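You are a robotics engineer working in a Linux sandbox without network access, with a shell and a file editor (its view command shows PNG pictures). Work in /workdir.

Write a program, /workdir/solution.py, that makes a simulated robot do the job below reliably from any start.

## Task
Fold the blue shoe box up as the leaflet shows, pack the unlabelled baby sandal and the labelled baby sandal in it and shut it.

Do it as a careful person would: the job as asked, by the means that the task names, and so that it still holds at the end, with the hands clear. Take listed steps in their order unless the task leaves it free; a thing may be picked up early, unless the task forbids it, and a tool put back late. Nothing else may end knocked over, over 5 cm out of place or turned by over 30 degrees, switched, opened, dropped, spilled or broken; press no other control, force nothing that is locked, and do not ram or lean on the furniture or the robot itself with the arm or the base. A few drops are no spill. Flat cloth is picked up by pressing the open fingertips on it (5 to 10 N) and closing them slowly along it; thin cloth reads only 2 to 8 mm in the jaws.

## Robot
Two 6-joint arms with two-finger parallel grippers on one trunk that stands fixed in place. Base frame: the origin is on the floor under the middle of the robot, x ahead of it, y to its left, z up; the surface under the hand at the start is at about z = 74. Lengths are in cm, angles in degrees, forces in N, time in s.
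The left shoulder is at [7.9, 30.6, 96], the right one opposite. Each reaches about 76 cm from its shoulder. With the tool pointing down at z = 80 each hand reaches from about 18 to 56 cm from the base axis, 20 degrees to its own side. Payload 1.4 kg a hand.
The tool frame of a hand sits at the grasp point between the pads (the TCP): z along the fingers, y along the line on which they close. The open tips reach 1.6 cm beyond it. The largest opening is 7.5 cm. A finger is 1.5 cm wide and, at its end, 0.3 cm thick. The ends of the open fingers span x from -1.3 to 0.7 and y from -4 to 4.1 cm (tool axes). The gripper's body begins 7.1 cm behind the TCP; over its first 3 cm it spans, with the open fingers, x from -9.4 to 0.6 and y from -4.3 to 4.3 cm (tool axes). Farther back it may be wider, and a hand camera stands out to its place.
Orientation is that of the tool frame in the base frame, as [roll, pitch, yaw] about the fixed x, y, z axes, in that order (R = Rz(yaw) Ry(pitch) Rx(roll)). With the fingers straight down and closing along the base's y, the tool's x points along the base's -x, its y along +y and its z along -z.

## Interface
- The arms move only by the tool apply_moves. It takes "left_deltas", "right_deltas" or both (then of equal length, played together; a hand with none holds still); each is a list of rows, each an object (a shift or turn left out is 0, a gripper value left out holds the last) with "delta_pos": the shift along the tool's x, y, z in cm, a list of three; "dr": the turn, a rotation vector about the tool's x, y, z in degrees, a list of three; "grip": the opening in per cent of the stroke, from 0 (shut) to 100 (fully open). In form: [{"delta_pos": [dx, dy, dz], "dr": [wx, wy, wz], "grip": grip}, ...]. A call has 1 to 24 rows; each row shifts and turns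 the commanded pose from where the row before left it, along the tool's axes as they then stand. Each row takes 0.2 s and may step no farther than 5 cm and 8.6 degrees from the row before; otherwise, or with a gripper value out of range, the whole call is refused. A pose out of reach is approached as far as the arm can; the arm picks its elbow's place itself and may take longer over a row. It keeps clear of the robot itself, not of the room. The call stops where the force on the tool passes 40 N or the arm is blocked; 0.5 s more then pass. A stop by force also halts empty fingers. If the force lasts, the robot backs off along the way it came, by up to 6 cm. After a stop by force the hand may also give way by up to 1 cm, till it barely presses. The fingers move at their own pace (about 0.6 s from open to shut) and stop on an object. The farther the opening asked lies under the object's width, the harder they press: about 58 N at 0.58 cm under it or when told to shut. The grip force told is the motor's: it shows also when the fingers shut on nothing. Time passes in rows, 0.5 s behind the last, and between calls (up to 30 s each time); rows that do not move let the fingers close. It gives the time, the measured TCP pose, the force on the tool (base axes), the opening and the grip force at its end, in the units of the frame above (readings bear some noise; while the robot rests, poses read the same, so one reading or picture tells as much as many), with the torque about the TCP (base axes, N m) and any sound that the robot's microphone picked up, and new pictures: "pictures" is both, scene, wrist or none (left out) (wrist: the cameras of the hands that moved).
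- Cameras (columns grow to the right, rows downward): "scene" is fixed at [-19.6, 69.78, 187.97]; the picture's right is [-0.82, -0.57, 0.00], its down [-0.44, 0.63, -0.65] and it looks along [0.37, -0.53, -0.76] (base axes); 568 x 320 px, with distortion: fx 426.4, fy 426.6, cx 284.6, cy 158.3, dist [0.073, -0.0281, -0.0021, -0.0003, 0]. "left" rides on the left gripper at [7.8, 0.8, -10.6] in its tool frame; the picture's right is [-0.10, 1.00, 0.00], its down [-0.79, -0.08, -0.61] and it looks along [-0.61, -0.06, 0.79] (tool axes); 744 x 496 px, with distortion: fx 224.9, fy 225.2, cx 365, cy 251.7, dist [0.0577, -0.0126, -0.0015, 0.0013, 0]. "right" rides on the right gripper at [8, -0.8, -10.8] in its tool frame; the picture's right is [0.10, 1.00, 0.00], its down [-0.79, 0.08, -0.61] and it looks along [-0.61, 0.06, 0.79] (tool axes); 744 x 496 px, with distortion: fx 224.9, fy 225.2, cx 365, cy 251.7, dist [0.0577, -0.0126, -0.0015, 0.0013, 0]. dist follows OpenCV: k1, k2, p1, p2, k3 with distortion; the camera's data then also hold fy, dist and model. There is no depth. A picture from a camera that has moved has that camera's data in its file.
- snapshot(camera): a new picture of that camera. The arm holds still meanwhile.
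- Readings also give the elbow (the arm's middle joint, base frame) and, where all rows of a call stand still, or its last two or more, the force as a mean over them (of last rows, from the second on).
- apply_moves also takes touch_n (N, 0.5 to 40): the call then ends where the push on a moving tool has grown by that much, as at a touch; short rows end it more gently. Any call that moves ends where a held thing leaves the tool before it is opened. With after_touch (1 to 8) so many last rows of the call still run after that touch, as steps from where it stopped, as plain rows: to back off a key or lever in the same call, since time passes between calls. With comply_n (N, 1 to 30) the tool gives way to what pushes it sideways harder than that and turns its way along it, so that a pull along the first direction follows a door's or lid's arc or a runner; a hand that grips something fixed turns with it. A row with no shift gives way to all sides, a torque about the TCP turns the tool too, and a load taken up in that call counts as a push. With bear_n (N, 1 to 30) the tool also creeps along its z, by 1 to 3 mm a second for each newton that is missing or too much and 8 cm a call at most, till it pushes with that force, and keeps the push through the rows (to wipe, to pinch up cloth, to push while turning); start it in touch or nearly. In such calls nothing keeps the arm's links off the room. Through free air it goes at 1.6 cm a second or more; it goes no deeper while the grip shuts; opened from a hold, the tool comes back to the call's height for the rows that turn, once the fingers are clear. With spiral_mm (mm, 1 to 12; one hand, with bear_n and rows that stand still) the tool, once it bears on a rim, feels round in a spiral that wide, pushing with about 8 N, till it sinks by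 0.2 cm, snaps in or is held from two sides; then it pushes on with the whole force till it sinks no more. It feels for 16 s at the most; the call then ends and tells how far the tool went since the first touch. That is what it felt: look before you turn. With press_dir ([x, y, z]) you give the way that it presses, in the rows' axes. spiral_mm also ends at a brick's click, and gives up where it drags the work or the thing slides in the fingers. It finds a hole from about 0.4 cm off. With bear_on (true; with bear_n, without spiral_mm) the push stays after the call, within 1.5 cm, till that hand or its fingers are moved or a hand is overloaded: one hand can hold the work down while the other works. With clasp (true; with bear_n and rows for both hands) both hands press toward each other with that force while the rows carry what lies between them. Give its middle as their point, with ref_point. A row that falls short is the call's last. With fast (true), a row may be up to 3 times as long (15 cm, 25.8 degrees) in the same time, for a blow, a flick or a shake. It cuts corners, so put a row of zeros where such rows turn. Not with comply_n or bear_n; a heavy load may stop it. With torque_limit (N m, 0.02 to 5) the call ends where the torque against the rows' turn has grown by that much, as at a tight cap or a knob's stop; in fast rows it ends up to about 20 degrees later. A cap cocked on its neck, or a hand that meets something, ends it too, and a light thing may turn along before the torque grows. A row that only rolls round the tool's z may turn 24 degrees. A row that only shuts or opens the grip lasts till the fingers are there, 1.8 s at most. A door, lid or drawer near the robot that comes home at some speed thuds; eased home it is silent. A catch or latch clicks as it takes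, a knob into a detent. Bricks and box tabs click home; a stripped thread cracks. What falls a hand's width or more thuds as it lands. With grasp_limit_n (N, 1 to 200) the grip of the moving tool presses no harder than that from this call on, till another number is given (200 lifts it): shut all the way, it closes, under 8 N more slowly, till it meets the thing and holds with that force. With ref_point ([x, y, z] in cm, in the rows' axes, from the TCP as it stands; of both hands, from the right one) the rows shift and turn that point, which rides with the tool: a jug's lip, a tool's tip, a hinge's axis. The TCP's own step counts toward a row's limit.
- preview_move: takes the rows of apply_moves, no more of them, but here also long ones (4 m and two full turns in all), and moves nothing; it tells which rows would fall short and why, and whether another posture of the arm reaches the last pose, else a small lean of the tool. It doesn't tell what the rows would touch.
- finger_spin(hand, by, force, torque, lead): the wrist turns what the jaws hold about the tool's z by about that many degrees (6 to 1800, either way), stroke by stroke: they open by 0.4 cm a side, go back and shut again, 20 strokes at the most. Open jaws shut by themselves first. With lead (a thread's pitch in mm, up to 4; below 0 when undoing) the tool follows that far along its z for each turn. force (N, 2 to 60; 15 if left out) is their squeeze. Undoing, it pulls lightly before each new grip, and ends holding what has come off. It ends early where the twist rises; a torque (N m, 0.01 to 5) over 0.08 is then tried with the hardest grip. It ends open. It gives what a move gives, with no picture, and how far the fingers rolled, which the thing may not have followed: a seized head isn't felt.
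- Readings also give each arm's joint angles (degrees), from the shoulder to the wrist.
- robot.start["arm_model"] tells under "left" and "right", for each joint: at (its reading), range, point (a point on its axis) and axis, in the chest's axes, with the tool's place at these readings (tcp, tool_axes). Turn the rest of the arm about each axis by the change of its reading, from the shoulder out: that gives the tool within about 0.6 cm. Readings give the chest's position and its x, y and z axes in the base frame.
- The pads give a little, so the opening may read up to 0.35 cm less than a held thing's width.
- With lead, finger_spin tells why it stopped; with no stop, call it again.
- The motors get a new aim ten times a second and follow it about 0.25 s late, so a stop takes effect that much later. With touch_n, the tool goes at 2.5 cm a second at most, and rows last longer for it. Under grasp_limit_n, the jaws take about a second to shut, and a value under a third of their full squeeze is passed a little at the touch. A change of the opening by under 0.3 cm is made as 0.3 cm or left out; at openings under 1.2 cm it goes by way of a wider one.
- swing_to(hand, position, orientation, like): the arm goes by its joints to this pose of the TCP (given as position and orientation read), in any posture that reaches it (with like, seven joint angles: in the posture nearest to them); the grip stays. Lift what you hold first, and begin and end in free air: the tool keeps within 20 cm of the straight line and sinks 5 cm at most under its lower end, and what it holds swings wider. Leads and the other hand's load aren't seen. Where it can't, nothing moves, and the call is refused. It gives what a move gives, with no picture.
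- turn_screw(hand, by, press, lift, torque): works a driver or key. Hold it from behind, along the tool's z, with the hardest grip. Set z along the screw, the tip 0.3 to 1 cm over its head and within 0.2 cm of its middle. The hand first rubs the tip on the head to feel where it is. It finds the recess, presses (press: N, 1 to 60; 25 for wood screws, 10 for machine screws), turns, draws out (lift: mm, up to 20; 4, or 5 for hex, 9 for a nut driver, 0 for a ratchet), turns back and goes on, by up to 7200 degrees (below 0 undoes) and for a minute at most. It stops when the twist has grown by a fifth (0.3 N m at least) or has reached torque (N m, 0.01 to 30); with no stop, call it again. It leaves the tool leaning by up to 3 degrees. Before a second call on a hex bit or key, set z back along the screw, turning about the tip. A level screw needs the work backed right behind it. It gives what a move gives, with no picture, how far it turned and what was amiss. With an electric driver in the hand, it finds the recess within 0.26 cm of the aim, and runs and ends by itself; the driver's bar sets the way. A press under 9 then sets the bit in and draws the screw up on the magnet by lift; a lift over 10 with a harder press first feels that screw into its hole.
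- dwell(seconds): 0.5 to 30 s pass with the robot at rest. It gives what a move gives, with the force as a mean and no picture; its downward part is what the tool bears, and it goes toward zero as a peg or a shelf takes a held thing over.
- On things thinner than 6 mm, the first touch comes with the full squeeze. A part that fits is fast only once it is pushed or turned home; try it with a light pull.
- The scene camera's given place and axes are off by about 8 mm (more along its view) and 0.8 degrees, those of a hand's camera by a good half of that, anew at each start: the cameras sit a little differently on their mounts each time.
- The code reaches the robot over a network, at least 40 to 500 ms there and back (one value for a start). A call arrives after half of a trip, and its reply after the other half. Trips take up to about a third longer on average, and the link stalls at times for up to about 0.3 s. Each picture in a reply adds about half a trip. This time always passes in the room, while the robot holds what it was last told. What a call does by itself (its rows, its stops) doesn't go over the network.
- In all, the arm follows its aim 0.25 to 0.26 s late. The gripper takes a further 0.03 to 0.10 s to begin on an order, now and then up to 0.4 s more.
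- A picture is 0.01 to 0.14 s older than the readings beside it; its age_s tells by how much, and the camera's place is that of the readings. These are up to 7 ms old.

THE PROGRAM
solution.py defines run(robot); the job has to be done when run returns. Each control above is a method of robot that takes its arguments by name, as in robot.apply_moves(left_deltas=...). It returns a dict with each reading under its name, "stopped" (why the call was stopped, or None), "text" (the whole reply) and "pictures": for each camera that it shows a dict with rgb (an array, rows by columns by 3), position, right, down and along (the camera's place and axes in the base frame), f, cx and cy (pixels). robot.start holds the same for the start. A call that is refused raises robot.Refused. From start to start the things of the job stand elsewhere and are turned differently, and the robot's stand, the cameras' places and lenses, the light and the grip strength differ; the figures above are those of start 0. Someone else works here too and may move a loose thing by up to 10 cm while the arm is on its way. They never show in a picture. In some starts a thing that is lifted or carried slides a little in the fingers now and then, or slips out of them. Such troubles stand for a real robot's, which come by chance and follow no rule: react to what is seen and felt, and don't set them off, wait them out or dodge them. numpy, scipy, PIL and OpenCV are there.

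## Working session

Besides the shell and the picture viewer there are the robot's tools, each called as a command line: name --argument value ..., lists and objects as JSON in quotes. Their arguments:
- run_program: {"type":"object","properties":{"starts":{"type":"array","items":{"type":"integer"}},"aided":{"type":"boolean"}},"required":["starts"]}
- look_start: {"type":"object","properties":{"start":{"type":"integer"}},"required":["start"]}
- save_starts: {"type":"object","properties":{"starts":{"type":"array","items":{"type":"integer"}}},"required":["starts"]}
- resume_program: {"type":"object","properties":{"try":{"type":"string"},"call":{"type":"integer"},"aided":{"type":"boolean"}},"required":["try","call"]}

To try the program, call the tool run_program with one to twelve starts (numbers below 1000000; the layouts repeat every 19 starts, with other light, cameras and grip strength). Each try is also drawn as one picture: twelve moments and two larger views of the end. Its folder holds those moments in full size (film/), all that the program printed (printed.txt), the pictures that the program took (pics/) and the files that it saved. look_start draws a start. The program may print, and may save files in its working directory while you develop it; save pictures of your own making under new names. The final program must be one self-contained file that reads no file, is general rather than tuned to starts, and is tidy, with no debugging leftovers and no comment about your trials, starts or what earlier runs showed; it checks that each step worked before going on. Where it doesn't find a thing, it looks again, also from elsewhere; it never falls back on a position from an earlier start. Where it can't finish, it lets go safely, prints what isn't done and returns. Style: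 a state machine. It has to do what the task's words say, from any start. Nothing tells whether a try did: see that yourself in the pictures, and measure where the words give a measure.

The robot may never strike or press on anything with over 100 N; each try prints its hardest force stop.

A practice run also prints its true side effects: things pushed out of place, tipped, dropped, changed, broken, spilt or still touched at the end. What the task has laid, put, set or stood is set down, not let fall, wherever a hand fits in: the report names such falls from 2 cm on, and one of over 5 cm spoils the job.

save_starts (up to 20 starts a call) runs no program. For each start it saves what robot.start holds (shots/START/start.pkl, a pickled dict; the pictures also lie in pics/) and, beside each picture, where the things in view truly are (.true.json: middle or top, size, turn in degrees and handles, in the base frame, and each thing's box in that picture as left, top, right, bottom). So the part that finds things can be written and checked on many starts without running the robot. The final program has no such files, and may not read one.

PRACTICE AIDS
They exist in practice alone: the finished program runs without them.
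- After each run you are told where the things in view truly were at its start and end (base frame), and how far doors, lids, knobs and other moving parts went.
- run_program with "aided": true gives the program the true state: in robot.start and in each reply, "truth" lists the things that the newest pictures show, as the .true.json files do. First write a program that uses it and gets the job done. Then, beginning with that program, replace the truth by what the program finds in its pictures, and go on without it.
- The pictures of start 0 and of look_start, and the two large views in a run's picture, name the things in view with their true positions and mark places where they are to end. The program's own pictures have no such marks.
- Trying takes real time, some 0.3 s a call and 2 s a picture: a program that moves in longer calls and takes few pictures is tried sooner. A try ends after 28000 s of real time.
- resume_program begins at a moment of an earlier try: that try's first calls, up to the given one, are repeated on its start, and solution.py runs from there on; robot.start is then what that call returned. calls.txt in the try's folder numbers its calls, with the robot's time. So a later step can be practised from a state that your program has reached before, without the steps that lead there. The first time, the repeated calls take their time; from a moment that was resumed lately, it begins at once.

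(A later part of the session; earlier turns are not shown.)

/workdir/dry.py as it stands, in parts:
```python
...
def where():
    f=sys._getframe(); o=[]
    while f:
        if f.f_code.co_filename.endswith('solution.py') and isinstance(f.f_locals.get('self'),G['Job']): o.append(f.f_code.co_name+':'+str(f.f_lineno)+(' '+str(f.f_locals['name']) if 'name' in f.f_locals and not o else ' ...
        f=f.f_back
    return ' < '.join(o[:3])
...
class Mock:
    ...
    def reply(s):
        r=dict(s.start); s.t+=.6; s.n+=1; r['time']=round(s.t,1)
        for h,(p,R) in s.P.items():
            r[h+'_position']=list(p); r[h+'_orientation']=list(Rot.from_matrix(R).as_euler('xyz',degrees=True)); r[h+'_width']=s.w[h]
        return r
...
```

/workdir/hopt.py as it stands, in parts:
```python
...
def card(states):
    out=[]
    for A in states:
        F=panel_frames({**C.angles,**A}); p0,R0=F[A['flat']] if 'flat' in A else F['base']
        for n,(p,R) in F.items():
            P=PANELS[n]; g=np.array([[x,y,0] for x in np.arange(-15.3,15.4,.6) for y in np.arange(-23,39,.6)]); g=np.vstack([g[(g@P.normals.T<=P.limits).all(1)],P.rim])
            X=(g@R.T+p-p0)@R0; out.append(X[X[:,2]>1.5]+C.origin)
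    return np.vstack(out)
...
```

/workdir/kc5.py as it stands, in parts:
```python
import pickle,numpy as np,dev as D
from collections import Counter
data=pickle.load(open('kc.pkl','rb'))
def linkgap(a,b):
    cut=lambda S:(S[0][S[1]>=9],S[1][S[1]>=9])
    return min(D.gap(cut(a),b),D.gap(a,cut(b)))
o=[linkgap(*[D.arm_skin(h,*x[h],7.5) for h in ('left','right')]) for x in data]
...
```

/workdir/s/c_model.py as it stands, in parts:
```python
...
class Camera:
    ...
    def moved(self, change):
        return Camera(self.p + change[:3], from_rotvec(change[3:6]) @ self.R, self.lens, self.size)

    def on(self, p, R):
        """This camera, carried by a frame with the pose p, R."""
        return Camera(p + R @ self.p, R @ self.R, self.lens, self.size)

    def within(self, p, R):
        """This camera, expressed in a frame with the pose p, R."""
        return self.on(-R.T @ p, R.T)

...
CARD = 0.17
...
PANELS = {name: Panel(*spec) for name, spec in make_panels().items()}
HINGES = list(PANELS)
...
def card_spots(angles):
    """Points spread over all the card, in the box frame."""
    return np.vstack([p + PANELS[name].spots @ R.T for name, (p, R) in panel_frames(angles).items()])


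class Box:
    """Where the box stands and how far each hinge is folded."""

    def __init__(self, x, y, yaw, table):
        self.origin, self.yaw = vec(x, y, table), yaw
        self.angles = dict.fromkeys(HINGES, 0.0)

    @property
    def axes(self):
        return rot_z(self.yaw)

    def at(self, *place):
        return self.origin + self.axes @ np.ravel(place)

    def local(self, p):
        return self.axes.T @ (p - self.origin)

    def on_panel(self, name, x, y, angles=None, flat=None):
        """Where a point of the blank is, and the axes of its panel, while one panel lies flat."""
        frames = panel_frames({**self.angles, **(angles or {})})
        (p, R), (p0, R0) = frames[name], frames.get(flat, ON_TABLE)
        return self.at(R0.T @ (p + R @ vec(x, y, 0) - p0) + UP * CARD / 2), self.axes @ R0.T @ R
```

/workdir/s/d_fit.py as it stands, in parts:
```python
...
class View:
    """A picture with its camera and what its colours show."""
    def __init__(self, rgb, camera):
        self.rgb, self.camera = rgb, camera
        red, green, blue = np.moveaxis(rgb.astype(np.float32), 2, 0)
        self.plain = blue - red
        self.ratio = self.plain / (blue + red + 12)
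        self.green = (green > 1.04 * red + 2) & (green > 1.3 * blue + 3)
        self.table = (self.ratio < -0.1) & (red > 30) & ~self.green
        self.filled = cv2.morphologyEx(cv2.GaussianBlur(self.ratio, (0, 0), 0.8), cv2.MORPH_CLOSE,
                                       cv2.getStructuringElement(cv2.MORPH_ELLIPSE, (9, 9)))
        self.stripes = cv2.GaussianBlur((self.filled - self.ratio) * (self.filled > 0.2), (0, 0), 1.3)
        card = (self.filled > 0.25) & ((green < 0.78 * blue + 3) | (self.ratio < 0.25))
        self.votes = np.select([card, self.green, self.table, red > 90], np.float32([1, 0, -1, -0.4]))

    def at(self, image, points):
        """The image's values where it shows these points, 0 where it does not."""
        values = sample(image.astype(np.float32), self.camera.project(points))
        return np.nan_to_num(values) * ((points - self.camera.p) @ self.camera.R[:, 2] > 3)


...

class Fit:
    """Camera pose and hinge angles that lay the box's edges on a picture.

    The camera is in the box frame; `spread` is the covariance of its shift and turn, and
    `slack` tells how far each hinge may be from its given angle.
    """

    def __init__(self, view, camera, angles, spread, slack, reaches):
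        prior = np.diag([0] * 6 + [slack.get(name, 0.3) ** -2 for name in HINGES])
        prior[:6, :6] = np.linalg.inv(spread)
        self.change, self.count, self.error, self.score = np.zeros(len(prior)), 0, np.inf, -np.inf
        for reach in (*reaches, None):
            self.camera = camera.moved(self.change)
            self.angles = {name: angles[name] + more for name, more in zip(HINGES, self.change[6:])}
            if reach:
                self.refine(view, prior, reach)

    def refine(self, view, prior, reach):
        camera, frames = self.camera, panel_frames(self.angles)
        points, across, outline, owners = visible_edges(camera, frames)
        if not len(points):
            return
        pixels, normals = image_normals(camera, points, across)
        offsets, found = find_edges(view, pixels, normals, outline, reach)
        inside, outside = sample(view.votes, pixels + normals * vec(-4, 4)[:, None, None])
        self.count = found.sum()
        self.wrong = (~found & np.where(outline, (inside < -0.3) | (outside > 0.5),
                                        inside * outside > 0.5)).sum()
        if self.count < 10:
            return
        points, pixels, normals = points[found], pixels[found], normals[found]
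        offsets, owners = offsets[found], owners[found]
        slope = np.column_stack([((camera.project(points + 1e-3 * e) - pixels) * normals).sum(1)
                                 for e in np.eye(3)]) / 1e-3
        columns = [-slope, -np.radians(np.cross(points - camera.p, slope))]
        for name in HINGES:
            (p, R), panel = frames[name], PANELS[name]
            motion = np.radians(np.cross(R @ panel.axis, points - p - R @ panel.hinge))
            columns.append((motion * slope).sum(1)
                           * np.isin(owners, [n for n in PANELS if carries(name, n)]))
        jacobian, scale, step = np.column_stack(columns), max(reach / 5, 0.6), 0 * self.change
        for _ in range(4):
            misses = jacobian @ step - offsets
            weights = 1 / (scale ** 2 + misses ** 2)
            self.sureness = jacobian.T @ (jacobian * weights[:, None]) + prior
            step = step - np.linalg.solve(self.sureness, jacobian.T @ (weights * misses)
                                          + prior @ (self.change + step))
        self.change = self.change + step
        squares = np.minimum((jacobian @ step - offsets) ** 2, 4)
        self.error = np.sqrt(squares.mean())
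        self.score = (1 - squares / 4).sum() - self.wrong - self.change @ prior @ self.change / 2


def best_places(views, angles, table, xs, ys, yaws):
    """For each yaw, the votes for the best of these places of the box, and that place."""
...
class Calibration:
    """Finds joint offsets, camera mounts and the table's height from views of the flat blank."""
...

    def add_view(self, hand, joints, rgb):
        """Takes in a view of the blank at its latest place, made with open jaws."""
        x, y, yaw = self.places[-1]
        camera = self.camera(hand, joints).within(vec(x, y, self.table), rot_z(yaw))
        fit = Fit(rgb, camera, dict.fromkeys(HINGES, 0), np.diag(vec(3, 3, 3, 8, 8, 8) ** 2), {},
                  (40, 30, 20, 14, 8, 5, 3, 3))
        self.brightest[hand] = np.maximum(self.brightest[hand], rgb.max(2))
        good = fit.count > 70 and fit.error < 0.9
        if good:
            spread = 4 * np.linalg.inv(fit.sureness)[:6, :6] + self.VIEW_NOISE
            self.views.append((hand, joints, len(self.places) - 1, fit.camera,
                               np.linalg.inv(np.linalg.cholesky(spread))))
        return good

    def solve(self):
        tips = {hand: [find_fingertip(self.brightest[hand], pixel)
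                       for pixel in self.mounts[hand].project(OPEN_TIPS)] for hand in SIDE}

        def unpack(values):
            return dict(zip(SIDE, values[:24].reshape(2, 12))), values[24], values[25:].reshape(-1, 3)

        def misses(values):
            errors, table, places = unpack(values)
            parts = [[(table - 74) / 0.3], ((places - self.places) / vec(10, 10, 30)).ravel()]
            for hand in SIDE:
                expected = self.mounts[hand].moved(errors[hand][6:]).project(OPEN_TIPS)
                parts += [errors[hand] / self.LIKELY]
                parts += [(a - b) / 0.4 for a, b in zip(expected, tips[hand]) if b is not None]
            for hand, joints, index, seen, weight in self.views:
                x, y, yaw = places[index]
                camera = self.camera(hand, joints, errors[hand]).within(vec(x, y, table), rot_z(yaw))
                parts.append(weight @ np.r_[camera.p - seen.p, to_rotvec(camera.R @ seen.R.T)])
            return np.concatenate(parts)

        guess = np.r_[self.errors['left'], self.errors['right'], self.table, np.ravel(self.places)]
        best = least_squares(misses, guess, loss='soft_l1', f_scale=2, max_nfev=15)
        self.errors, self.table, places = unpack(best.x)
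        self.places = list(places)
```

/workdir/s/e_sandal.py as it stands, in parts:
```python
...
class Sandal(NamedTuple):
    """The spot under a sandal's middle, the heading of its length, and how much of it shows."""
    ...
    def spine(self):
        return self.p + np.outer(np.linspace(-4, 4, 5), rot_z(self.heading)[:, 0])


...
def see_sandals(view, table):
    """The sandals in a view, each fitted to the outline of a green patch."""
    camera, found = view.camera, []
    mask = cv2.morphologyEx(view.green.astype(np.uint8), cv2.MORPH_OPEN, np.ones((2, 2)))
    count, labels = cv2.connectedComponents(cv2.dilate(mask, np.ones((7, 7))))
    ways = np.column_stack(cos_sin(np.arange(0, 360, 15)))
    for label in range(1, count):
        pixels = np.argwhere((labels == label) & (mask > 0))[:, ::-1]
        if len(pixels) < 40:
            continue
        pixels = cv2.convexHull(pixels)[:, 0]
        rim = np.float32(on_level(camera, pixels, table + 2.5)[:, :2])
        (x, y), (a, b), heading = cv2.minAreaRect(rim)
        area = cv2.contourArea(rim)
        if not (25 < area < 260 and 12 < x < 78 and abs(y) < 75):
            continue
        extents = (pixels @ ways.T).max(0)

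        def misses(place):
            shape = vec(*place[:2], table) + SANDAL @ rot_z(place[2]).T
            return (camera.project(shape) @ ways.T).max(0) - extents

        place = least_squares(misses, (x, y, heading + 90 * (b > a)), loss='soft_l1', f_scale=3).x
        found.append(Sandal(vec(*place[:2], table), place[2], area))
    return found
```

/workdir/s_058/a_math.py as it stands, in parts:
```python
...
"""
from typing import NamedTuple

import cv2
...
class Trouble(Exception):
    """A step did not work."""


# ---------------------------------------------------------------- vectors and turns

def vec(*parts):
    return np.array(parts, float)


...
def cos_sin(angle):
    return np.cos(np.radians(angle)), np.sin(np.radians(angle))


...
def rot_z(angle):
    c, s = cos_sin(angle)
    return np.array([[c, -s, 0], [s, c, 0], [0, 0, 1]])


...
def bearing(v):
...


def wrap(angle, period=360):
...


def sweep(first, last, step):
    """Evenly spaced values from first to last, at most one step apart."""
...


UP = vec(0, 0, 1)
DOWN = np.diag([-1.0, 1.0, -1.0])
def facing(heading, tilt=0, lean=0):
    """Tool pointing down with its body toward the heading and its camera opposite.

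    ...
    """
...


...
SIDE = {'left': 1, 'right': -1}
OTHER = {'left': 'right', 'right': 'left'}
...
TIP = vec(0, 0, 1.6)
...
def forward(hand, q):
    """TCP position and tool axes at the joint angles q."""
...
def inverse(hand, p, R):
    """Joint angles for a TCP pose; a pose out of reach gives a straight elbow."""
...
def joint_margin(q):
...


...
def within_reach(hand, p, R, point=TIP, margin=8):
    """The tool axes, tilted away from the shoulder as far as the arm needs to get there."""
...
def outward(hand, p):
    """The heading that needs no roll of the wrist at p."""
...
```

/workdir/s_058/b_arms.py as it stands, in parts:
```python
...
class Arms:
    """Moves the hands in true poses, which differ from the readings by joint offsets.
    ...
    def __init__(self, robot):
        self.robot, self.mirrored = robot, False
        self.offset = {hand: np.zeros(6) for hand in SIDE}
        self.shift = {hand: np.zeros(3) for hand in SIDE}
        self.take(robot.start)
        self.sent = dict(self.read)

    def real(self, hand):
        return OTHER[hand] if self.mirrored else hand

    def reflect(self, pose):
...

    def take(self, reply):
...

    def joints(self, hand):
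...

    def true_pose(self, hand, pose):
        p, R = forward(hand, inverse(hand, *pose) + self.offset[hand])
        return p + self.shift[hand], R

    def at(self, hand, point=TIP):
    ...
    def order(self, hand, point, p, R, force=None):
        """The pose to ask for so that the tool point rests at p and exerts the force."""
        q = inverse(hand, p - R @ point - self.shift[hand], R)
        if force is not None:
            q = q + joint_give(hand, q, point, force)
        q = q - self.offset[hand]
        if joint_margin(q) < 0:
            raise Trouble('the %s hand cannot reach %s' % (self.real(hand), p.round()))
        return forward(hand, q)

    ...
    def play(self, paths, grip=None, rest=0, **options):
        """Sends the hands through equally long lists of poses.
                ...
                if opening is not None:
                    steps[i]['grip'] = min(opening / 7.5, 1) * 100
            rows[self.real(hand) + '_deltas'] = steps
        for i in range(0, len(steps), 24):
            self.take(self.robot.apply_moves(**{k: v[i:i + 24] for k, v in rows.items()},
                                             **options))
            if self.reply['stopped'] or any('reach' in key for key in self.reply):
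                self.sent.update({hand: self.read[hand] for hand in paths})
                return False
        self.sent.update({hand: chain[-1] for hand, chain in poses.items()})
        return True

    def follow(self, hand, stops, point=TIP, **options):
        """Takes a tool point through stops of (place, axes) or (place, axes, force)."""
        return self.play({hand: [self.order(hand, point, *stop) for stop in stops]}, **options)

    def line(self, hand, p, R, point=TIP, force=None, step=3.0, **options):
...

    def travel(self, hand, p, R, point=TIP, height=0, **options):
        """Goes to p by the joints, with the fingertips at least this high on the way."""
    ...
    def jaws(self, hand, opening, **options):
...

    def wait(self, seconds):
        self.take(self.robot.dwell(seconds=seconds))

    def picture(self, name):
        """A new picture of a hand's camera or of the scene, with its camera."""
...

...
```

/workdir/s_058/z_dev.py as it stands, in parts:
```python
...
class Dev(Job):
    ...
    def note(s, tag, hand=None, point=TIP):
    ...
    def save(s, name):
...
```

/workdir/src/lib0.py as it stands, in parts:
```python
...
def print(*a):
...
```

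```bash
cd /workdir && python3 - <<'E'
s=open('s/a_math.py').read()
s=s.replace("from typing import NamedTuple\n","from collections import Counter\nfrom contextlib import suppress\nfrom enum import Enum\nfrom typing import NamedTuple\n")
s=s.replace('''    """A step did not work."""
''','''    """A step did not work."""


def require(condition, complaint):
    if not condition:
        raise Trouble(complaint)
''')
open('s/a_math.py','w').write(s)

s=open('s/b_arms.py').read()
s=s.replace("        self.shift = {hand: np.zeros(3) for hand in SIDE}\n","")
s=s.replace("""        p, R = forward(hand, inverse(hand, *pose) + self.offset[hand])
        return p + self.shift[hand], R
""","""        return forward(hand, inverse(hand, *pose) + self.offset[hand])
""").replace("p - R @ point - self.shift[hand], R","p - R @ point, R")
s=s.replace("""        if joint_margin(q) < 0:
            raise Trouble('the %s hand cannot reach %s' % (self.real(hand), p.round()))
""","""        require(joint_margin(q) >= 0, 'the %s hand cannot reach its goal' % self.real(hand))
""")
s=s.replace("""                return False
        self.sent.update({hand: chain[-1] for hand, chain in poses.items()})
        return True
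""","""                raise Trouble('a move ended early: %s' % (self.reply['stopped'] or 'out of reach'))
        self.sent.update({hand: chain[-1] for hand, chain in poses.items()})
""").replace("return self.play(","self.play(")
s=s.replace("""    def real(self, hand):""","""    def mirror(self):
        self.mirrored = True
        self.take(self.reply)
        self.sent = {hand: self.reflect(self.sent[OTHER[hand]]) for hand in SIDE}

    def real(self, hand):""")
s=s.replace("""    def wait(self, seconds):""","""    def heard(self, sound):
        return self.reply.get('heard', '').count(sound)

    def wait(self, seconds):""")
open('s/b_arms.py','w').write(s)

s=open('s/c_model.py').read()
s=s.replace("""    def local(self, p):
        return self.axes.T @ (p - self.origin)
""","""    @property
    def place(self):
        return np.r_[self.origin[:2], self.yaw]

    def put(self, place):
        *self.origin[:2], self.yaw = place

    def local(self, points):
        return (points - self.origin) @ self.axes

    def top(self):
        return card_spots(self.angles)[:, 2].max()
""")
open('s/c_model.py','w').write(s)

s=open('s/d_fit.py').read()
s=s.replace("""        self.change, self.count, self.error, self.score = np.zeros(len(prior)), 0, np.inf, -np.inf
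""","""        self.change, self.score, self.good = np.zeros(len(prior)), -np.inf, False
""")
s=s.replace("""        self.count = found.sum()
        self.wrong = (~found & np.where(outline, (inside < -0.3) | (outside > 0.5),
                                        inside * outside > 0.5)).sum()
        if self.count < 10:
            return
""","""        wrong = (~found & np.where(outline, (inside < -0.3) | (outside > 0.5),
                                   inside * outside > 0.5)).sum()
        self.score, self.good = -np.inf, found.sum() > max(40, 2 * wrong)
        self.count, self.wrong = found.sum(), wrong  # dev
        if found.sum() < 10:
            return
""")
s=s.replace("""        self.error = np.sqrt(squares.mean())
        self.score = (1 - squares / 4).sum() - self.wrong -""","""        self.error = np.sqrt(squares.mean())  # dev
        self.score = (1 - squares / 4).sum() - wrong -""")
s=s.replace("""        self.table = (self.ratio < -0.1)""","""        self.lime = self.green & (green > 1.8 * blue + 8)
        self.table = (self.ratio < -0.1)""")
a=s.index("    def add_view"); b=s.index("    def solve")
s=s[:a]+'''    def add_view(self, hand, joints, rgb):
        """Takes in a view of the blank at its latest place, made with open jaws."""
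        x, y, yaw = self.places[-1]
        camera = self.camera(hand, joints).within(vec(x, y, self.table), rot_z(yaw))
        view, flat = View(rgb, camera), dict.fromkeys(HINGES, 0)
        spread = np.diag(vec(3, 3, 3, 8, 8, 8) ** 2)
        fit = max((Fit(view, camera.moved(vec(dx, dy, 0, 0, 0, 0)), flat, spread, {}, FAR_REACHES)
                   for dx, dy in ((0, 0), (2, 2), (2, -2), (-2, 2), (-2, -2))), key=score_of)
        self.brightest[hand] = np.maximum(self.brightest[hand], rgb.max(2))
        if fit.good and fit.score > 60:
            spread = 4 * np.linalg.inv(fit.sureness)[:6, :6] + self.VIEW_NOISE
            self.views.append((hand, joints, len(self.places) - 1, fit.camera,
                               np.linalg.inv(np.linalg.cholesky(spread))))
        return fit  # dev

'''+s[b:]
s=s.replace("""    def solve(self):
""","""    def solve(self):
        \"\"\"Tells whether the latest views agree; those that do not are dropped.\"\"\"
""")
s=s.replace("""        self.errors, self.table, places = unpack(best.x)
        self.places = list(places)
""","""        latest = [view[0] for view in self.views if view[2] == len(self.places) - 1]
        self.residuals = np.linalg.norm(best.fun[len(best.fun) - 6 * len(self.views):].reshape(-1, 6), axis=1)  # dev
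        if min(map(latest.count, SIDE)) < 2 or abs(best.fun[-6 * len(latest):]).mean() > 1.5:
            del self.views[len(self.views) - len(latest):]
            return False
        self.errors, self.table, places = unpack(best.x)
        self.places = list(places)
        return True
""")
s=s.replace("""class Fit:
""","""NEAR_REACHES, FAR_REACHES = (20, 14, 8, 5, 3, 3), (40, 30, 20, 14, 8, 5, 3, 3)


def score_of(fit):
    return fit.score


class Fit:
""")
open('s/d_fit.py','w').write(s)

s=open('s/e_sandal.py').read()
s=s.replace("""        pixels = np.argwhere((labels == label) & (mask > 0))[:, ::-1]
        if len(pixels) < 40:
            continue
        pixels = cv2.convexHull(pixels)[:, 0]
""","""        patch = (labels == label) & (mask > 0)
        if patch.sum() < 40:
            continue
        pixels = cv2.convexHull(np.argwhere(patch)[:, ::-1])[:, 0]
        if view.lime[patch].sum() < 0.2 * cv2.contourArea(pixels):
            continue
""")
open('s/e_sandal.py','w').write(s)
E
rm s/f_job.py; cat > s/f_hands.py <<'E'

# ---------------------------------------------------------------- where the hands work

HOME = {hand: vec(30, 40 * side, 92) for hand, side in SIDE.items()}
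BEHIND_LID = vec(30, 34, 100)
WORK_PLACE, PACK_PLACE = vec(39.5, -12.5, 0), vec(39, -9, -30)
LOOKOUTS = (('right', vec(37, -8, 96), 20), ('right', vec(44, -24, 96), 50),
            ('left', vec(42, 12, 98), -50), ('right', vec(30, -24, 98), 0))


class Hold(NamedTuple):
    """Where shut fingers press the card on the table, in the box frame."""
    hand: str
    x: float
    y: float
    heading: float
    tilt: float = 0
    lean: float = 0


class Stroke(NamedTuple):
    """A finger swings an edge up about a hinge.

    Heading across the panel, it uses its pad; heading out, the face toward the camera.
    """
    hand: str
    hinge: tuple
    edge: tuple
    heading: float
    tilt: float = 0
    lean: float = 0

    @property
    def length(self):
        return np.linalg.norm(vec(*self.edge) - self.hinge)

    @property
    def out(self):
        return vec(*(vec(*self.edge) - self.hinge), 0) / self.length

    @property
    def side(self):
        return round(self.out @ rot_z(self.heading)[:, 1])

    def pad(self, opening=7.5):
        return TIP + vec(0.6, self.side * opening / 2, 0)

    def axes(self, back):
        """Tool axes in the box frame, with the top leaning this far back from the hinge."""
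        if self.side:
            return facing(self.heading, self.tilt, self.lean - self.side * back)
        return facing(self.heading, self.tilt - back, self.lean)


class Pinch(NamedTuple):
    """Where the jaws take a panel, and which way the fingers point, on the flat blank.

    With face 1 the tool's y points up from the blank, with face -1 down.
    """
    hand: str
    panel: str
    x: float
    y: float
    way: float
    face: int
    opening: float = 5

    @property
    def axes(self):
        y, z = UP * self.face, rot_z(self.way)[:, 0]
        return np.column_stack([np.cross(y, z), y, z])


# For each side: the hold and the lift that break its crease, then those that stand it up.
STANCES = {
    'near side': (Hold('left', -10.8, 1, -100, 18, 10),
                  Stroke('right', (-8.6, -4), (15.3, -4), 0, 19, 18),
                  Hold('left', 4, 4, -15, 8, -20),
                  Stroke('right', (-8.6, -4), (-15.3, -4), 90, 15)),
    'far side': (Hold('right', 10.8, -4, -60, 0, 5),
                 Pinch('left', 'near side', -12.6, 5, -26, 1),
                 Hold('left', -3, 7, 30, 0, -20),
                 Stroke('right', (8.6, -4), (15.3, -4), 90, 15))}
EAR_HOLD = Hold('left', 0, 35, 10)
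EARS = (Pinch('right', 'near front ear', -12.9, -12.5, 0, 1),
        Pinch('right', 'far front ear', 12.9, -12.5, 180, 1),
        Pinch('right', 'far back ear', 12.9, 12.5, 190, -1),
        Pinch('right', 'near back ear', -12.9, 12.5, 0, -1))
FRONT_HOLD = Hold('left', -0.5, 4.5, -10, 20, -14)
FRONT_PRY = Stroke('right', (0, -9.05), (0, -22.8), -90, 15)
FRONT = Pinch('right', 'front wall', 0, -12.4, 90, 1)
WINGS = (Pinch('left', 'far wing', 12.2, 28.8, -105, -1, 6.5),
         Pinch('left', 'near wing', -12.2, 28.8, -75, 1, 6.5))
FLAP = Pinch('left', 'flap', -2.5, 36.1, -60, -1, 7.5)


def landing(p, R, force):
    """Stops that come down gently on p and then press on it."""
    return ([(p + z * UP, R) for z in (6, 3.8, 2.4, 1.6, 1, 0.5, 0)]
            + [(p, R, -push * UP) for push in (2, 4, 7, 11, 16) if push < force]
            + [(p, R, -force * UP)])


def backed(hand, p, R, *distances):
    """Stops at these distances behind a pose of the fingertips."""
    places = [p - R[:, 2] * distance for distance in distances]
    return [(place, within_reach(hand, place, R, margin=3)) for place in places]


def upright(hand, p, heading, tilt=0):
    """A stop with the tool as upright as the reach allows."""
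    return p, within_reach(hand, p, facing(heading, tilt))


# ---------------------------------------------------------------- looking and moving about

class Workplace:
    """What is known of the arms and the box, and the moves that all steps share."""

    def __init__(self, robot):
        self.arms = Arms(robot)
        self.calibration = Calibration(self.arms)
        self.box = Box(*WORK_PLACE, self.calibration.table)
        self.held = None  # the hand that presses the blank down, with its pose
        self.tray = None  # where the right hand has the tray while it grips the front wall
        self.taken = None  # the hand that carries a sandal, and where that lay

    def view(self, hand):
        rgb, _ = self.arms.picture(hand)
        return View(rgb, self.calibration.camera(hand, self.arms.joints(hand)))

    def fit(self, view, angles, place=None, loose=None):
        """Fits the box to a view, from its known place or from another."""
        box = self.box if place is None else Box(*place, self.level(0))
        camera = view.camera.within(box.origin, box.axes)
        swing = np.r_[np.radians(np.cross(UP, camera.p)), UP] * 4
        spread = vec(1.5, 1.5, 0.3, 0.5, 0.5, 0.1) if self.calibration.views else vec(3, 3, 3, 5, 5, 1)
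        slack = {name: 8 if name == loose else 3 for name in HINGES if angles[name] or name == loose}
        return Fit(view, camera, angles, np.diag(spread ** 2) + np.outer(swing, swing), slack,
                   NEAR_REACHES if place is None else FAR_REACHES)

    def adopt(self, hand, view, fit):
        """Places the box so that it lies to the fingertips as the fit says."""
        box, tip, turn = self.box, self.arms.at(hand), fit.camera.R @ view.camera.R.T
        box.yaw = bearing(turn[0])
        box.origin[:2] = (tip - box.axes @ (fit.camera.p + turn @ (tip - view.camera.p)))[:2]
        box.angles['back wall'] = fit.angles['back wall'] * bool(box.angles['back wall'])

    def look(self, hand, scans=None):
        """Updates the box's place from a new picture, and hinge angles from among guesses."""
        view, angles = self.view(hand), dict(self.box.angles)
        fit = self.fit(view, angles)
        for name, guesses in (scans or {}).items():
            fit = max((self.fit(view, {**angles, name: guess}, loose=name) for guess in guesses),
                      key=score_of)
            angles[name] = fit.angles[name]
        self.seen(hand, fit, angles, scans)
        if fit.good:
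            self.box.angles = angles
            self.adopt(hand, view, fit)
        require(fit.good or (not scans and (self.held or self.tray is not None)),
                'the box is not where it was')
        return view

    def locate(self, yaws):
        """Searches the table for the box, from one lookout after another."""
        views, box = [View(*self.arms.picture('scene'))], self.box
        guesses = range(14, 91, 9) if box.angles['back wall'] else [0]
        for hand, p, heading in LOOKOUTS:
            self.arms.travel(hand, *upright(hand, p, heading, 12), height=self.clearance(), grip=7.5,
                             rest=2)
            views.append(self.view(hand))
            places = best_places(views, box.angles, self.level(0), np.arange(22, 66, 2),
                                 np.arange(-36, 20, 2), yaws)
            turned = [entry for entry in places if abs(wrap(entry[1][2] - places[0][1][2])) > 90]
            fit = max((self.fit(views[-1], {**box.angles, 'back wall': guess}, place)
                       for _, place in places[:3] + turned[:3] for guess in guesses), key=score_of)
            self.seen(hand, fit, fit.angles, places[:2] + turned[:1])
            if fit.good:
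                self.adopt(hand, views[-1], fit)
            self.go_home(hand)
            if fit.good:
                return
        raise Trouble('the box is nowhere to be seen')

    def survey(self):
        """Calibrates both arms on the flat blank."""
        arms, calibration, box = self.arms, self.calibration, self.box
        calibration.places.append(box.place)
        for hand in SIDE:
            for along, height, tilt, roll in ((8, 19, 5, 0), (8, 12, 20, 60), (0, 10, 10, -60),
                                              (16, 10, 0, 10)):
                p = box.at(0, along, height)
                away = rot_z(outward(hand, p))[:, 0]
                R = facing(outward(hand, p), tilt) @ rot_z(-roll)
                p = p + 7 * away
                while p[0] > 54 or joint_margin(inverse(hand, p - R @ TIP, R)) < 7:
                    p = p - away
                arms.travel(hand, p, R, grip=7.5, rest=2)
                calibration.add_view(hand, arms.joints(hand), arms.picture(hand)[0])
            self.go_home(hand)
        require(calibration.solve(), 'the views of the blank do not agree')
        arms.offset = {hand: calibration.errors[hand][:6] for hand in SIDE}
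        self.box = Box(*calibration.places[-1], calibration.table)

    def level(self, height):
        return self.box.origin[2] + height

    def clearance(self):
        """The height at which fingertips pass over the box."""
        return self.level(max(self.box.top() + 3.5, 10))

    def go_home(self, hand):
        height = self.clearance() if hand == 'left' else 0
        self.arms.travel(hand, HOME[hand], DOWN, height=max(height, self.level(14)))

    def pose(self, hand, p, heading, tilt=0, lean=0):
        """Tool axes with a heading in the box frame, tilted further where the reach needs it."""
        return within_reach(hand, p, facing(self.box.yaw + heading, tilt, lean))

    def hover(self, hand, x, y, z, heading, tilt=0, lean=0, grip=7.5):
        p = self.box.at(x, y, z)
        self.arms.travel(hand, p, self.pose(hand, p, heading, tilt, lean),
                         height=min(self.clearance(), p[2]), grip=grip, rest=2)

    def overview(self, scans=None):
        self.hover('right', 3, -1, 16, 10, 5)
        return self.look('right', scans)

    def withdraw(self, hand):
        """Opens the jaws a little and draws the hand back along its fingers."""
        arms = self.arms
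        arms.follow(hand, backed(hand, arms.at(hand), arms.axes(hand), 0, 0, 0, 3, 6, 8),
                    grip=arms.width[hand] + 3, grasp_limit_n=200)
E
cat > s/g_fold.py <<'E'


# ---------------------------------------------------------------- folding card

class Folding(Workplace):
    """The ways in which the hands hold, slide and fold the card."""

    def hold(self, hold, force=22):
        arms, hand = self.arms, hold.hand
        self.hover(hand, hold.x, hold.y, 9, *hold[3:], grip=0)
        self.look(hand)
        p = self.box.at(hold.x, hold.y, CARD)
        R = self.pose(hand, p, *hold[3:])
        self.held = hand, p, R
        arms.follow(hand, landing(p, R, force), rest=2)
        self.note('held', hand)
        require(np.linalg.norm(arms.at(hand) - p) < 2.5, 'the fingers did not land on the card')

    def release(self):
        """Takes the free hand away, then the one that holds."""
        hand, p, R = self.held
        self.go_home(OTHER[hand])
        self.arms.follow(hand, [(p, R, -4 * UP), (p, R), (p + 2 * UP, R), (p + 5 * UP, R)])
        self.held = None
        self.go_home(hand)

    def slide(self, goal):
        """Drags the blank to a place with the fingertips of both hands."""
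        arms, box, start = self.arms, self.box, self.box.place
        spots = {'left': vec(-3, 22, CARD), 'right': vec(-3, -13.5, CARD)}

        def stop(hand, part, force=None):
            x, y, yaw = start + (goal - start) * part
            p = vec(x, y, box.origin[2]) + rot_z(yaw) @ spots[hand]
            return p, within_reach(hand, p, facing(outward(hand, p) / 2, 10), margin=14), force

        for hand in reversed(SIDE):
            p, R, _ = stop(hand, 0)
            arms.travel(hand, p + 3 * UP, R, height=self.clearance(), grip=0)
        ways = {hand: stop(hand, 1)[0] - stop(hand, 0)[0] for hand in SIDE}
        pulls = {hand: 3 * way / max(np.linalg.norm(way), 1) for hand, way in ways.items()}
        parts = sweep(0, 1, 1.2 / max(*map(np.linalg.norm, ways.values()), 1))
        plan = [(0, 0, 0), (0, 3, 0), (0, 5, 0), (0, 5, 0)] + [(part, 5, 1) for part in parts]
        arms.play({hand: [arms.order(hand, TIP, *stop(hand, part, pull * pulls[hand] - press * UP))
                          for part, press, pull in plan] for hand in SIDE}, rest=2)
        lifts = {hand: (arms.at(hand), arms.axes(hand)) for hand in SIDE}
        arms.play({hand: [arms.order(hand, TIP, p, R, -3 * UP)]
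                   + [arms.order(hand, TIP, p + z * UP, R) for z in (0, 1.5, 4, 8, 11)]
                   for hand, (p, R) in lifts.items()})
        near, far = lifts['right'][0], lifts['left'][0]
        box.yaw = bearing(far - near) - 90
        box.origin[:2] = (near - box.axes @ spots['right'])[:2]
        self.go_home('left')

    def place_blank(self, tolerance=(1.8, 2.5, 4.5)):
        """Slides the blank to where it is folded, unless it lies there."""
        for _ in range(6):
            if np.all(abs(self.box.place - WORK_PLACE) < tolerance):
                return
            self.slide(WORK_PLACE)
            try:
                self.overview()
                self.go_home('right')
            except Trouble:
                self.locate(range(-60, 61, 6))
        raise Trouble('the blank does not slide to where it can be folded')

    def arc(self, stroke):
        """The point on the hinge, the way from it at any angle, and the tool axes at any lean."""
        box, out = self.box, self.box.axes @ stroke.out
        return (box.at(*stroke.hinge, CARD), lambda angle: vec(*cos_sin(angle)) @ [out, UP],
                lambda back: box.axes @ stroke.axes(back))

    def look_at(self, stroke, scans=None):
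        hinge, way, leaning = self.arc(stroke)
        above = hinge + way(0) * (stroke.length - 2) + 11 * UP
        self.arms.travel(stroke.hand, above, within_reach(stroke.hand, above, leaning(0)),
                         height=self.level(9), grip=7.5 * abs(stroke.side), rest=2)
        self.look(stroke.hand, scans)

    def table_under(self, x, y):
        """Feels whether the table reaches to this spot beside the blank."""
        arms, p = self.arms, self.box.at(x, y, 0)
        self.hover('right', x, y, 9, 30, 10, grip=0)
        R = self.pose('right', p, 30, 10)
        arms.follow('right', landing(p, R, 11), rest=2)
        self.note('probed', 'right')
        there = arms.at('right')[2] > p[2] - 1.3
        arms.follow('right', [(p + z * UP, R) for z in (0, 3, 7)])
        self.go_home('right')
        return there

    def touch_down(self, stroke, R):
        """Sets the finger on the table beside the edge; gives its depth and the force to bear."""
        arms, hand, pad = self.arms, stroke.hand, stroke.pad()
        hinge, way, _ = self.arc(stroke)
        start = hinge + way(0) * (stroke.length + 1.2)
        arms.travel(hand, start + 6 * UP, R, pad, grip=7.5 * abs(stroke.side))
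        arms.follow(hand, landing(start, R, 6), pad, rest=2)
        sunk = (start - arms.at(hand, pad))[2]
        return UP * min(sunk, 0.9), UP * (-3.5 if sunk < 0.9 else 0)

    def pry(self, stroke, push, top=37):
        """Carries an edge up on a finger by friction and back; tells whether it stayed on."""
        arms, hand, pad, length = self.arms, stroke.hand, stroke.pad(), stroke.length
        hinge, way, leaning = self.arc(stroke)
        depth, bear = self.touch_down(stroke, leaning(0))

        def stop(angle, force, gap=0, bear=0):
            return (hinge - depth + way(angle) * (length + gap), leaning(-angle / 5),
                    bear - way(angle) * force)

        arms.follow(hand, [stop(0, force, gap, bear) for gap, force in
                           ((1, 0), (0.4, 1.5), (0, 3), (0, 4.5), (0, 4.5), (0, push))], pad, rest=1)
        self.note('pushed %.2f' % depth[2], hand, pad)
        for angles in ((0, 1, 2, 4, 6, 9), sweep(12, top, 3)):
            arms.follow(hand, [stop(a, push) for a in angles], pad)
            self.note('pried', hand, pad)
            carried = np.linalg.norm(arms.at(hand, pad) + depth - hinge) > length - 2.5
            if not carried:
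                arms.follow(hand, [stop(angles[-1], 0)], pad)
                break
        else:
            arms.wait(2)
            arms.follow(hand, [stop(a, push * (0.5 + a / top / 2)) for a in sweep(top - 3, 4, 4)]
                        + [stop(3, 1.5), stop(3, 0, 1.5)], pad)
        arms.line(hand, arms.at(hand) + 8 * UP, leaning(0))
        return carried

    def scoop(self, stroke):
        """Bends up a panel that hangs over the table's edge, with a finger from below."""
        arms, hand, pad, length = self.arms, stroke.hand, stroke.pad(), stroke.length
        hinge, way, leaning = self.arc(stroke)
        R, beside = leaning(20), hinge + way(0) * (length + 0.8)
        arms.travel(hand, beside + 5 * UP, R, pad, grip=7.5)
        under = [(hinge + way(a) * length + way(0) * 0.1 - UP * 1.6, R,
                  way(a + 60) * np.interp(a, (0, 15), (3, 6.5))) for a in sweep(0, 45, 5)]
        arms.follow(hand, [(beside + z * UP, R) for z in (2, 0, -1.6, -1.6)] + under, pad, rest=3)
        self.note('scooped', hand, pad)
        arms.follow(hand, [(beside + z * UP, R) for z in (2, 5, 9)], pad)

    def crease(self, stroke, first):
        """Gets behind a panel that is ajar and folds it far over, so that it stays upright."""
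        arms, hand, length, pad = self.arms, stroke.hand, stroke.length, stroke.pad(3)
        hinge, way, leaning = self.arc(stroke)
        R, middle = leaning(5), max(first - 15, 60)

        def behind(angle):
            return hinge + way(angle) * (length - 2.2)

        if first < 60:
            depth, _ = self.touch_down(stroke, R)

            def under(angle):
                return hinge - depth + way(angle) * length - UP * min(2.2, angle / 22 + 0.6)

            arms.follow(hand, [(under(9) + way(0) * 1.2, R), (under(first) + way(0) * 0.5, R)]
                        + [(under(a), R, -way(0) * np.interp(a, (9, 18, 40, 70), (3, 6.5, 6.5, 3.5)))
                           for a in sweep(first, middle - 5, 5)], stroke.pad())
        else:
            arms.travel(hand, behind(middle) + way(0) * 3, R, pad, height=self.level(10), grip=3)
        self.note('half', hand, stroke.pad())
        arms.follow(hand, [(behind(a), R, way(a + 90) * 3.5) for a in sweep(middle, 140, 9)]
                    + [(behind(143), R, -way(0) * push * 0.4 - UP * push) for push in (6, 9, 12.5)],
                    pad, grip=3)
        arms.wait(10)
        self.note('creased', hand, pad)
        arms.follow(hand, [(behind(140), R, -UP * 5)]
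                    + [(behind(a), R) for a in (135, 120, 105, 90, 72)]
                    + [(behind(72) + UP * z, R) for z in (2, 5)], pad)

    def grasp(self, pinch, angles, flat=None):
        """Place and axes of the tool on the pinched panel at these hinge angles."""
        p, R = self.box.on_panel(pinch.panel, pinch.x, pinch.y, angles, flat)
        return p, R @ pinch.axes

    def pinch(self, pinch, pose):
        self.arms.follow(pinch.hand, [pose], grip=0, rest=4)
        self.note('pinched', pinch.hand)
        require(0.07 < self.arms.width[pinch.hand] < 0.9, 'the jaws missed the ' + pinch.panel)

    def swing_by(self, pinch, states, flat=None, back=0, clear=8, seconds=10):
        """Pinches a panel, takes the hinges through the states and back to one of them."""
        arms, hand = self.arms, pinch.hand
        arms.travel(hand, *backed(hand, *self.grasp(pinch, states[0], flat), clear)[0],
                    height=self.level(10), grip=pinch.opening, rest=2)
        self.look(hand)
        poses = [self.grasp(pinch, state, flat) for state in states]
        arms.follow(hand, backed(hand, self.grasp(pinch, {})[0], poses[0][1],
                                 *sweep(clear - 2, 0, 2)), rest=1)
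        self.pinch(pinch, poses[0])
        arms.follow(hand, poses)
        arms.wait(seconds)
        self.note('swung', hand)
        arms.follow(hand, poses[back:][::-1])
        arms.follow(hand, backed(hand, *poses[back], 0, 0, 0, *sweep(2, clear - 1, 3)), grip=4)
        self.box.angles.update(states[back])

    def roll_front(self):
        """Folds the inner wall over the ears, one finger inside and one outside the front wall."""
        arms, box = self.arms, self.box

        def stop(y, finger, front, over, lean, ahead, up):
            state = {'front wall': front, 'wall top': over * 0.7, 'inner wall': over * 0.3}
            p, R = box.on_panel('inner wall', -1, y, state)
            axes = box.axes @ facing(0, 0, lean)
            return p - R[:, 2] * 0.15 - axes @ finger, axes, box.axes @ vec(0, ahead, up)

        wedge = vec(0, 0.7, -1.3)
        R = box.axes @ facing(0, 0, 38)
        p = box.at(-1, -23.6, 0.1)
        arms.travel('right', p + 6 * UP, R, height=self.level(9), grip=0)
        arms.follow('right', [(p + z * UP, R) for z in (4, 2.4, 1.4, 0.7, 0.3, 0, 0)]
                    + [stop(-22.8, wedge, *row) for row in (
                        (0, 12, 38, 1.5, 0), (3, 19, 38, 2, 1), (7, 26, 38, 2.2, 1.5),
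                        (12, 32, 38, 2.4, 1.6), (18, 35, 36, 2.4, 1.2), (26, 35, 33, 2.2, 0.7),
                        (35, 35, 30, 2.2, 0.3))], rest=1)
        self.note('lifted', 'right')
        for opening, *row in (
                (2, 48, 35, 24, 2, 0), (4, 60, 35, 20, 2, -0.3), (6, 72, 35, 16, 2, -0.5),
                (7.5, 82, 35, 14, 2.2, -0.8), (7.5, 87, 43, 14, 3, -2), (7.5, 87, 55, 14, 2.5, -3.5),
                (7.5, 87, 68, 14, 2, -4), (7.5, 87, 80, 14, 1.8, -4.2), (7.5, 87, 92, 14, 1.5, -4.5),
                (6.8, 87, 104, 13, 1.5, -4.5), (5.8, 87, 116, 10, 1.5, -4.5), (5, 88, 128, 6, 1.5, -4),
                (4.2, 88, 140, 2, 1.5, -3.5), (3.2, 89, 152, 0, 1.5, -3)):
            arms.follow('right', [stop(-20.7, vec(0, opening / 2, 0), *row)], grip=opening, rest=1)
            self.note('roll %d %d' % tuple(row[:2]), 'right', TIP + vec(0, opening / 2, 0), every=3)

    def lock_front(self):
        """Pinches the inner wall while the palm presses on its top; gives the clicks heard."""
        arms, box, clicks = self.arms, self.box, 0
        for opening, limit, *rows in (
                (3, 200, (-1, 3, 0, 1), (-5.5, 3.5, -20, 0)),
                (1.5, 200, (-5.5, 3.5, -20, 0), (-5.5, 3.5, -20, 0), (-5.5, 2.7, -20, 0),
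                 (-5.5, 2, -20, 2), (-5.5, 1.7, -20, 8), (-5.5, 1.7, -20, 14)),
                (0, 40, (-5.5, 1.7, -20, 14)), (0, 6, (-5.5, 1.7, -20, 24)),
                (2, 200, (-5.5, 1.7, -20, 24)),
                (3, 200, (-5.5, 1.7, -20, 10), (-5.5, 3, -20, 0))):
            arms.follow('right', [(box.at(x, -8.75, z), box.axes @ facing(0, tilt),
                                   box.axes @ vec(0, 1.5, -press)) for x, z, tilt, press in rows],
                        grip=opening, grasp_limit_n=limit, rest=3)
            clicks += arms.heard('click')
            self.note('lock', 'right')
        return clicks

    def on_front(self):
        p, R = self.grasp(FRONT, {'front wall': 90})
        return p + R[:, 1] * 0.3, R

    def take_front(self):
        """Grips the tray by its front wall."""
        arms = self.arms
        if self.tray is None:
            arms.travel('right', *backed('right', *self.on_front(), 8)[0], height=self.level(11),
                        grip=5, rest=2)
            self.look('right')
            arms.follow('right', backed('right', *self.on_front(), 6, 4, 2, 0), rest=1)
            arms.jaws('right', 0)
            require(0.4 < arms.width['right'] < 1.3, 'the jaws missed the front wall')
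            self.tray = np.r_[self.box.place, 0]

    def turn_tray(self, x, y, yaw, tip=0):
        """Slides the tray to a place by its front wall, tips it forward and bears on it."""
        self.take_front()
        box, start, goal, stops = self.box, self.tray, vec(x, y, yaw, tip), []
        for part in sweep(0, 1, 1 / max(*abs(goal - start) / vec(2, 2, 4, 4), 1)):
            *box.origin[:2], box.yaw, box.angles['base'] = start + (goal - start) * part
            stops.append(self.on_front())
        self.tray = goal
        self.arms.follow('right', stops + [(*stops[-1], -UP * push) for push in (2, 5, 8)], rest=1)
        self.note('turned', 'right')
        require(self.arms.width['right'] > 0.4, 'the front wall slipped out of the jaws')

    def leave_front(self):
        self.box.put(self.tray[:3])
        self.box.angles['base'], self.tray = 0, None
        self.arms.follow('right', [self.on_front()])
        self.withdraw('right')

    def look_at_lid(self, scans=None):
        self.hover('left', -13, 21, max(self.box.top() + 4, 19), 0, 10)
        self.look('left', scans)

    def on_lid(self, back, lid, along, push, pull=0):
        """A stop for the left fingers on the lid's outer face, or behind its end while it is low."""
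        box, angles = self.box, {'back wall': back, 'lid': lid}
        R = box.axes @ facing(0, 0, -25)
        p, axes = box.on_panel('lid', -4, 15.72 + along, angles)
        p = p - axes[:, 2] * 0.3
        if back + lid < 81:
            p = box.on_panel('lid', -4, 32.98, angles)[0] + R @ vec(0, 1.2, 3)
        return p, within_reach('left', p, R), axes[:, 2] * push - box.axes[:, 1] * pull

    def lower_lid(self):
        """Swings the back wall up and the lid over, till the flap hangs before the front wall."""
        arms, box = self.arms, self.box
        back, lid = box.angles['back wall'], box.angles['lid']
        p, R, _ = self.on_lid(back, lid, 14.3, 0)
        starts = [p + box.axes @ vec(0, y, z) for y, z in ((4, 9), (3, 4), (2, 0))]
        starts = [(start, within_reach('left', start, R)) for start in starts]
        arms.travel('left', *starts[0], height=self.clearance(), grip=0)
        arms.follow('left', starts + [self.on_lid(a, lid, 14.3, 0.7) for a in sweep(back, 90, 6)]
                    + [self.on_lid(90, a, np.interp(a, (lid, lid + 30), (14.3, 11)), 1)
                       for a in sweep(lid, 60, 6)], rest=1)
        self.note('lowered', 'left')

    def tuck_flap(self, fence, heel):
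        """The right fingers push the flap in behind the front wall while the left lower the lid."""
        arms, box = self.arms, self.box

        def on_flap(lid, flap, push):
            p, R = box.on_panel('flap', 0, 36.4, {'back wall': 90, 'lid': lid, 'flap': flap})
            return p - R[:, 2] * 0.1, fence, R[:, 2] * push

        arms.follow('right', [(box.at(0, y, z), fence) for y, z in
                              ((-12, 4), (-14, 9), (-15, 15), (-13, 18))] + [on_flap(56, 52, 0)], heel)
        rows = ((58, 65, 1), (59, 75, 2), (60, 84, 2.5), (62, 93, 3), (64, 101, 3), (66, 107, 3),
                (68, 109, 3), (70, 110, 3), (72, 109, 3), (74, 108, 3), (76, 107, 3), (76, 107, 3))
        arms.play({'left': [arms.order('left', TIP, *self.on_lid(90, lid, 11, 1 + push / 2, push / 2))
                            for lid, _, push in rows],
                   'right': [arms.order('right', heel, *on_flap(*row)) for row in rows]}, rest=2)
        self.note('tucked', 'right', heel)
        arms.play({'left': [arms.order('left', TIP, *self.on_lid(90, 78, 11, 2))] * 2,
                   'right': [arms.order('right', heel, *on_flap(76, 95, 0)),
                             arms.order('right', heel, box.at(0, -13, 11), fence)]})

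    def press_lid(self, force):
        """Presses the lid down with the left fingers and lifts them off."""
        self.arms.follow('left', [self.on_lid(90, lid, 11, push) for lid, push in
                                  ((80, 2.5), (83, 3), (86, 3), (88, 3), (89, force))], rest=3)
        self.arms.wait(5)
        self.note('pressed', 'left')
        self.arms.follow('left', backed('left', *self.on_lid(90, 90, 11, 0)[:2], 0, 2, 6, 12))
E
cat > s/h_job.py <<'E'


# ---------------------------------------------------------------- handling the sandals

SLOTS = (3.9, -3.0)  # where the sandals lie across the box, along its y
CARRY, GRIP_HEIGHT = 10.5, 1.8


def card_rims(place):
    """The outline of the flat blank at this place, on the table."""
    rims = np.vstack([panel.rim[::2] for panel in PANELS.values()])
    return (rims @ rot_z(place[2]).T)[:, :2] + place[:2]


def gap(a, b):
    return np.linalg.norm(a[:, None, :2] - b[:, :2], axis=2).min()


class Handling(Folding):
    """Finds, lifts and sets down the sandals."""

    def scout(self, hand):
        """Views of this hand's side of the table, and the sandals that they show there."""
        views, found = [], []
        for x, y in ((40, 42), (54, 40), (38, 54)):
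            p = vec(x, y * SIDE[hand], self.level(21))
            self.arms.travel(hand, *upright(hand, p, 0, 8), height=self.level(14), grip=7.5, rest=2)
            views.append(self.view(hand))
            found += [sandal for sandal in see_sandals(views[-1], self.level(0))
                      if sandal.p[1] * SIDE[hand] > 12 and sandal.area < 160
                      and max(abs(self.box.local(sandal.p))) > 9]
            if found and len(views) > 1:
                break
        return views, sorted(found, key=lambda sandal: abs(sandal.area - 82))

    def hand_heading(self, hand, sandal):
        """The heading along a sandal that needs the least roll of the wrist."""
        return outward(hand, sandal.p) + wrap(sandal.heading - outward(hand, sandal.p), 180)

    def above(self, hand, sandal, height):
        return upright(hand, sandal.p + UP * height, self.hand_heading(hand, sandal))

    def lift(self, hand, sandal):
        """Looks at a sandal till it lies under the hand, takes it and raises it."""
        arms = self.arms
        for _ in range(4):
            arms.travel(hand, *self.above(hand, sandal, 12.5), height=self.level(12), grip=7.5, rest=2)
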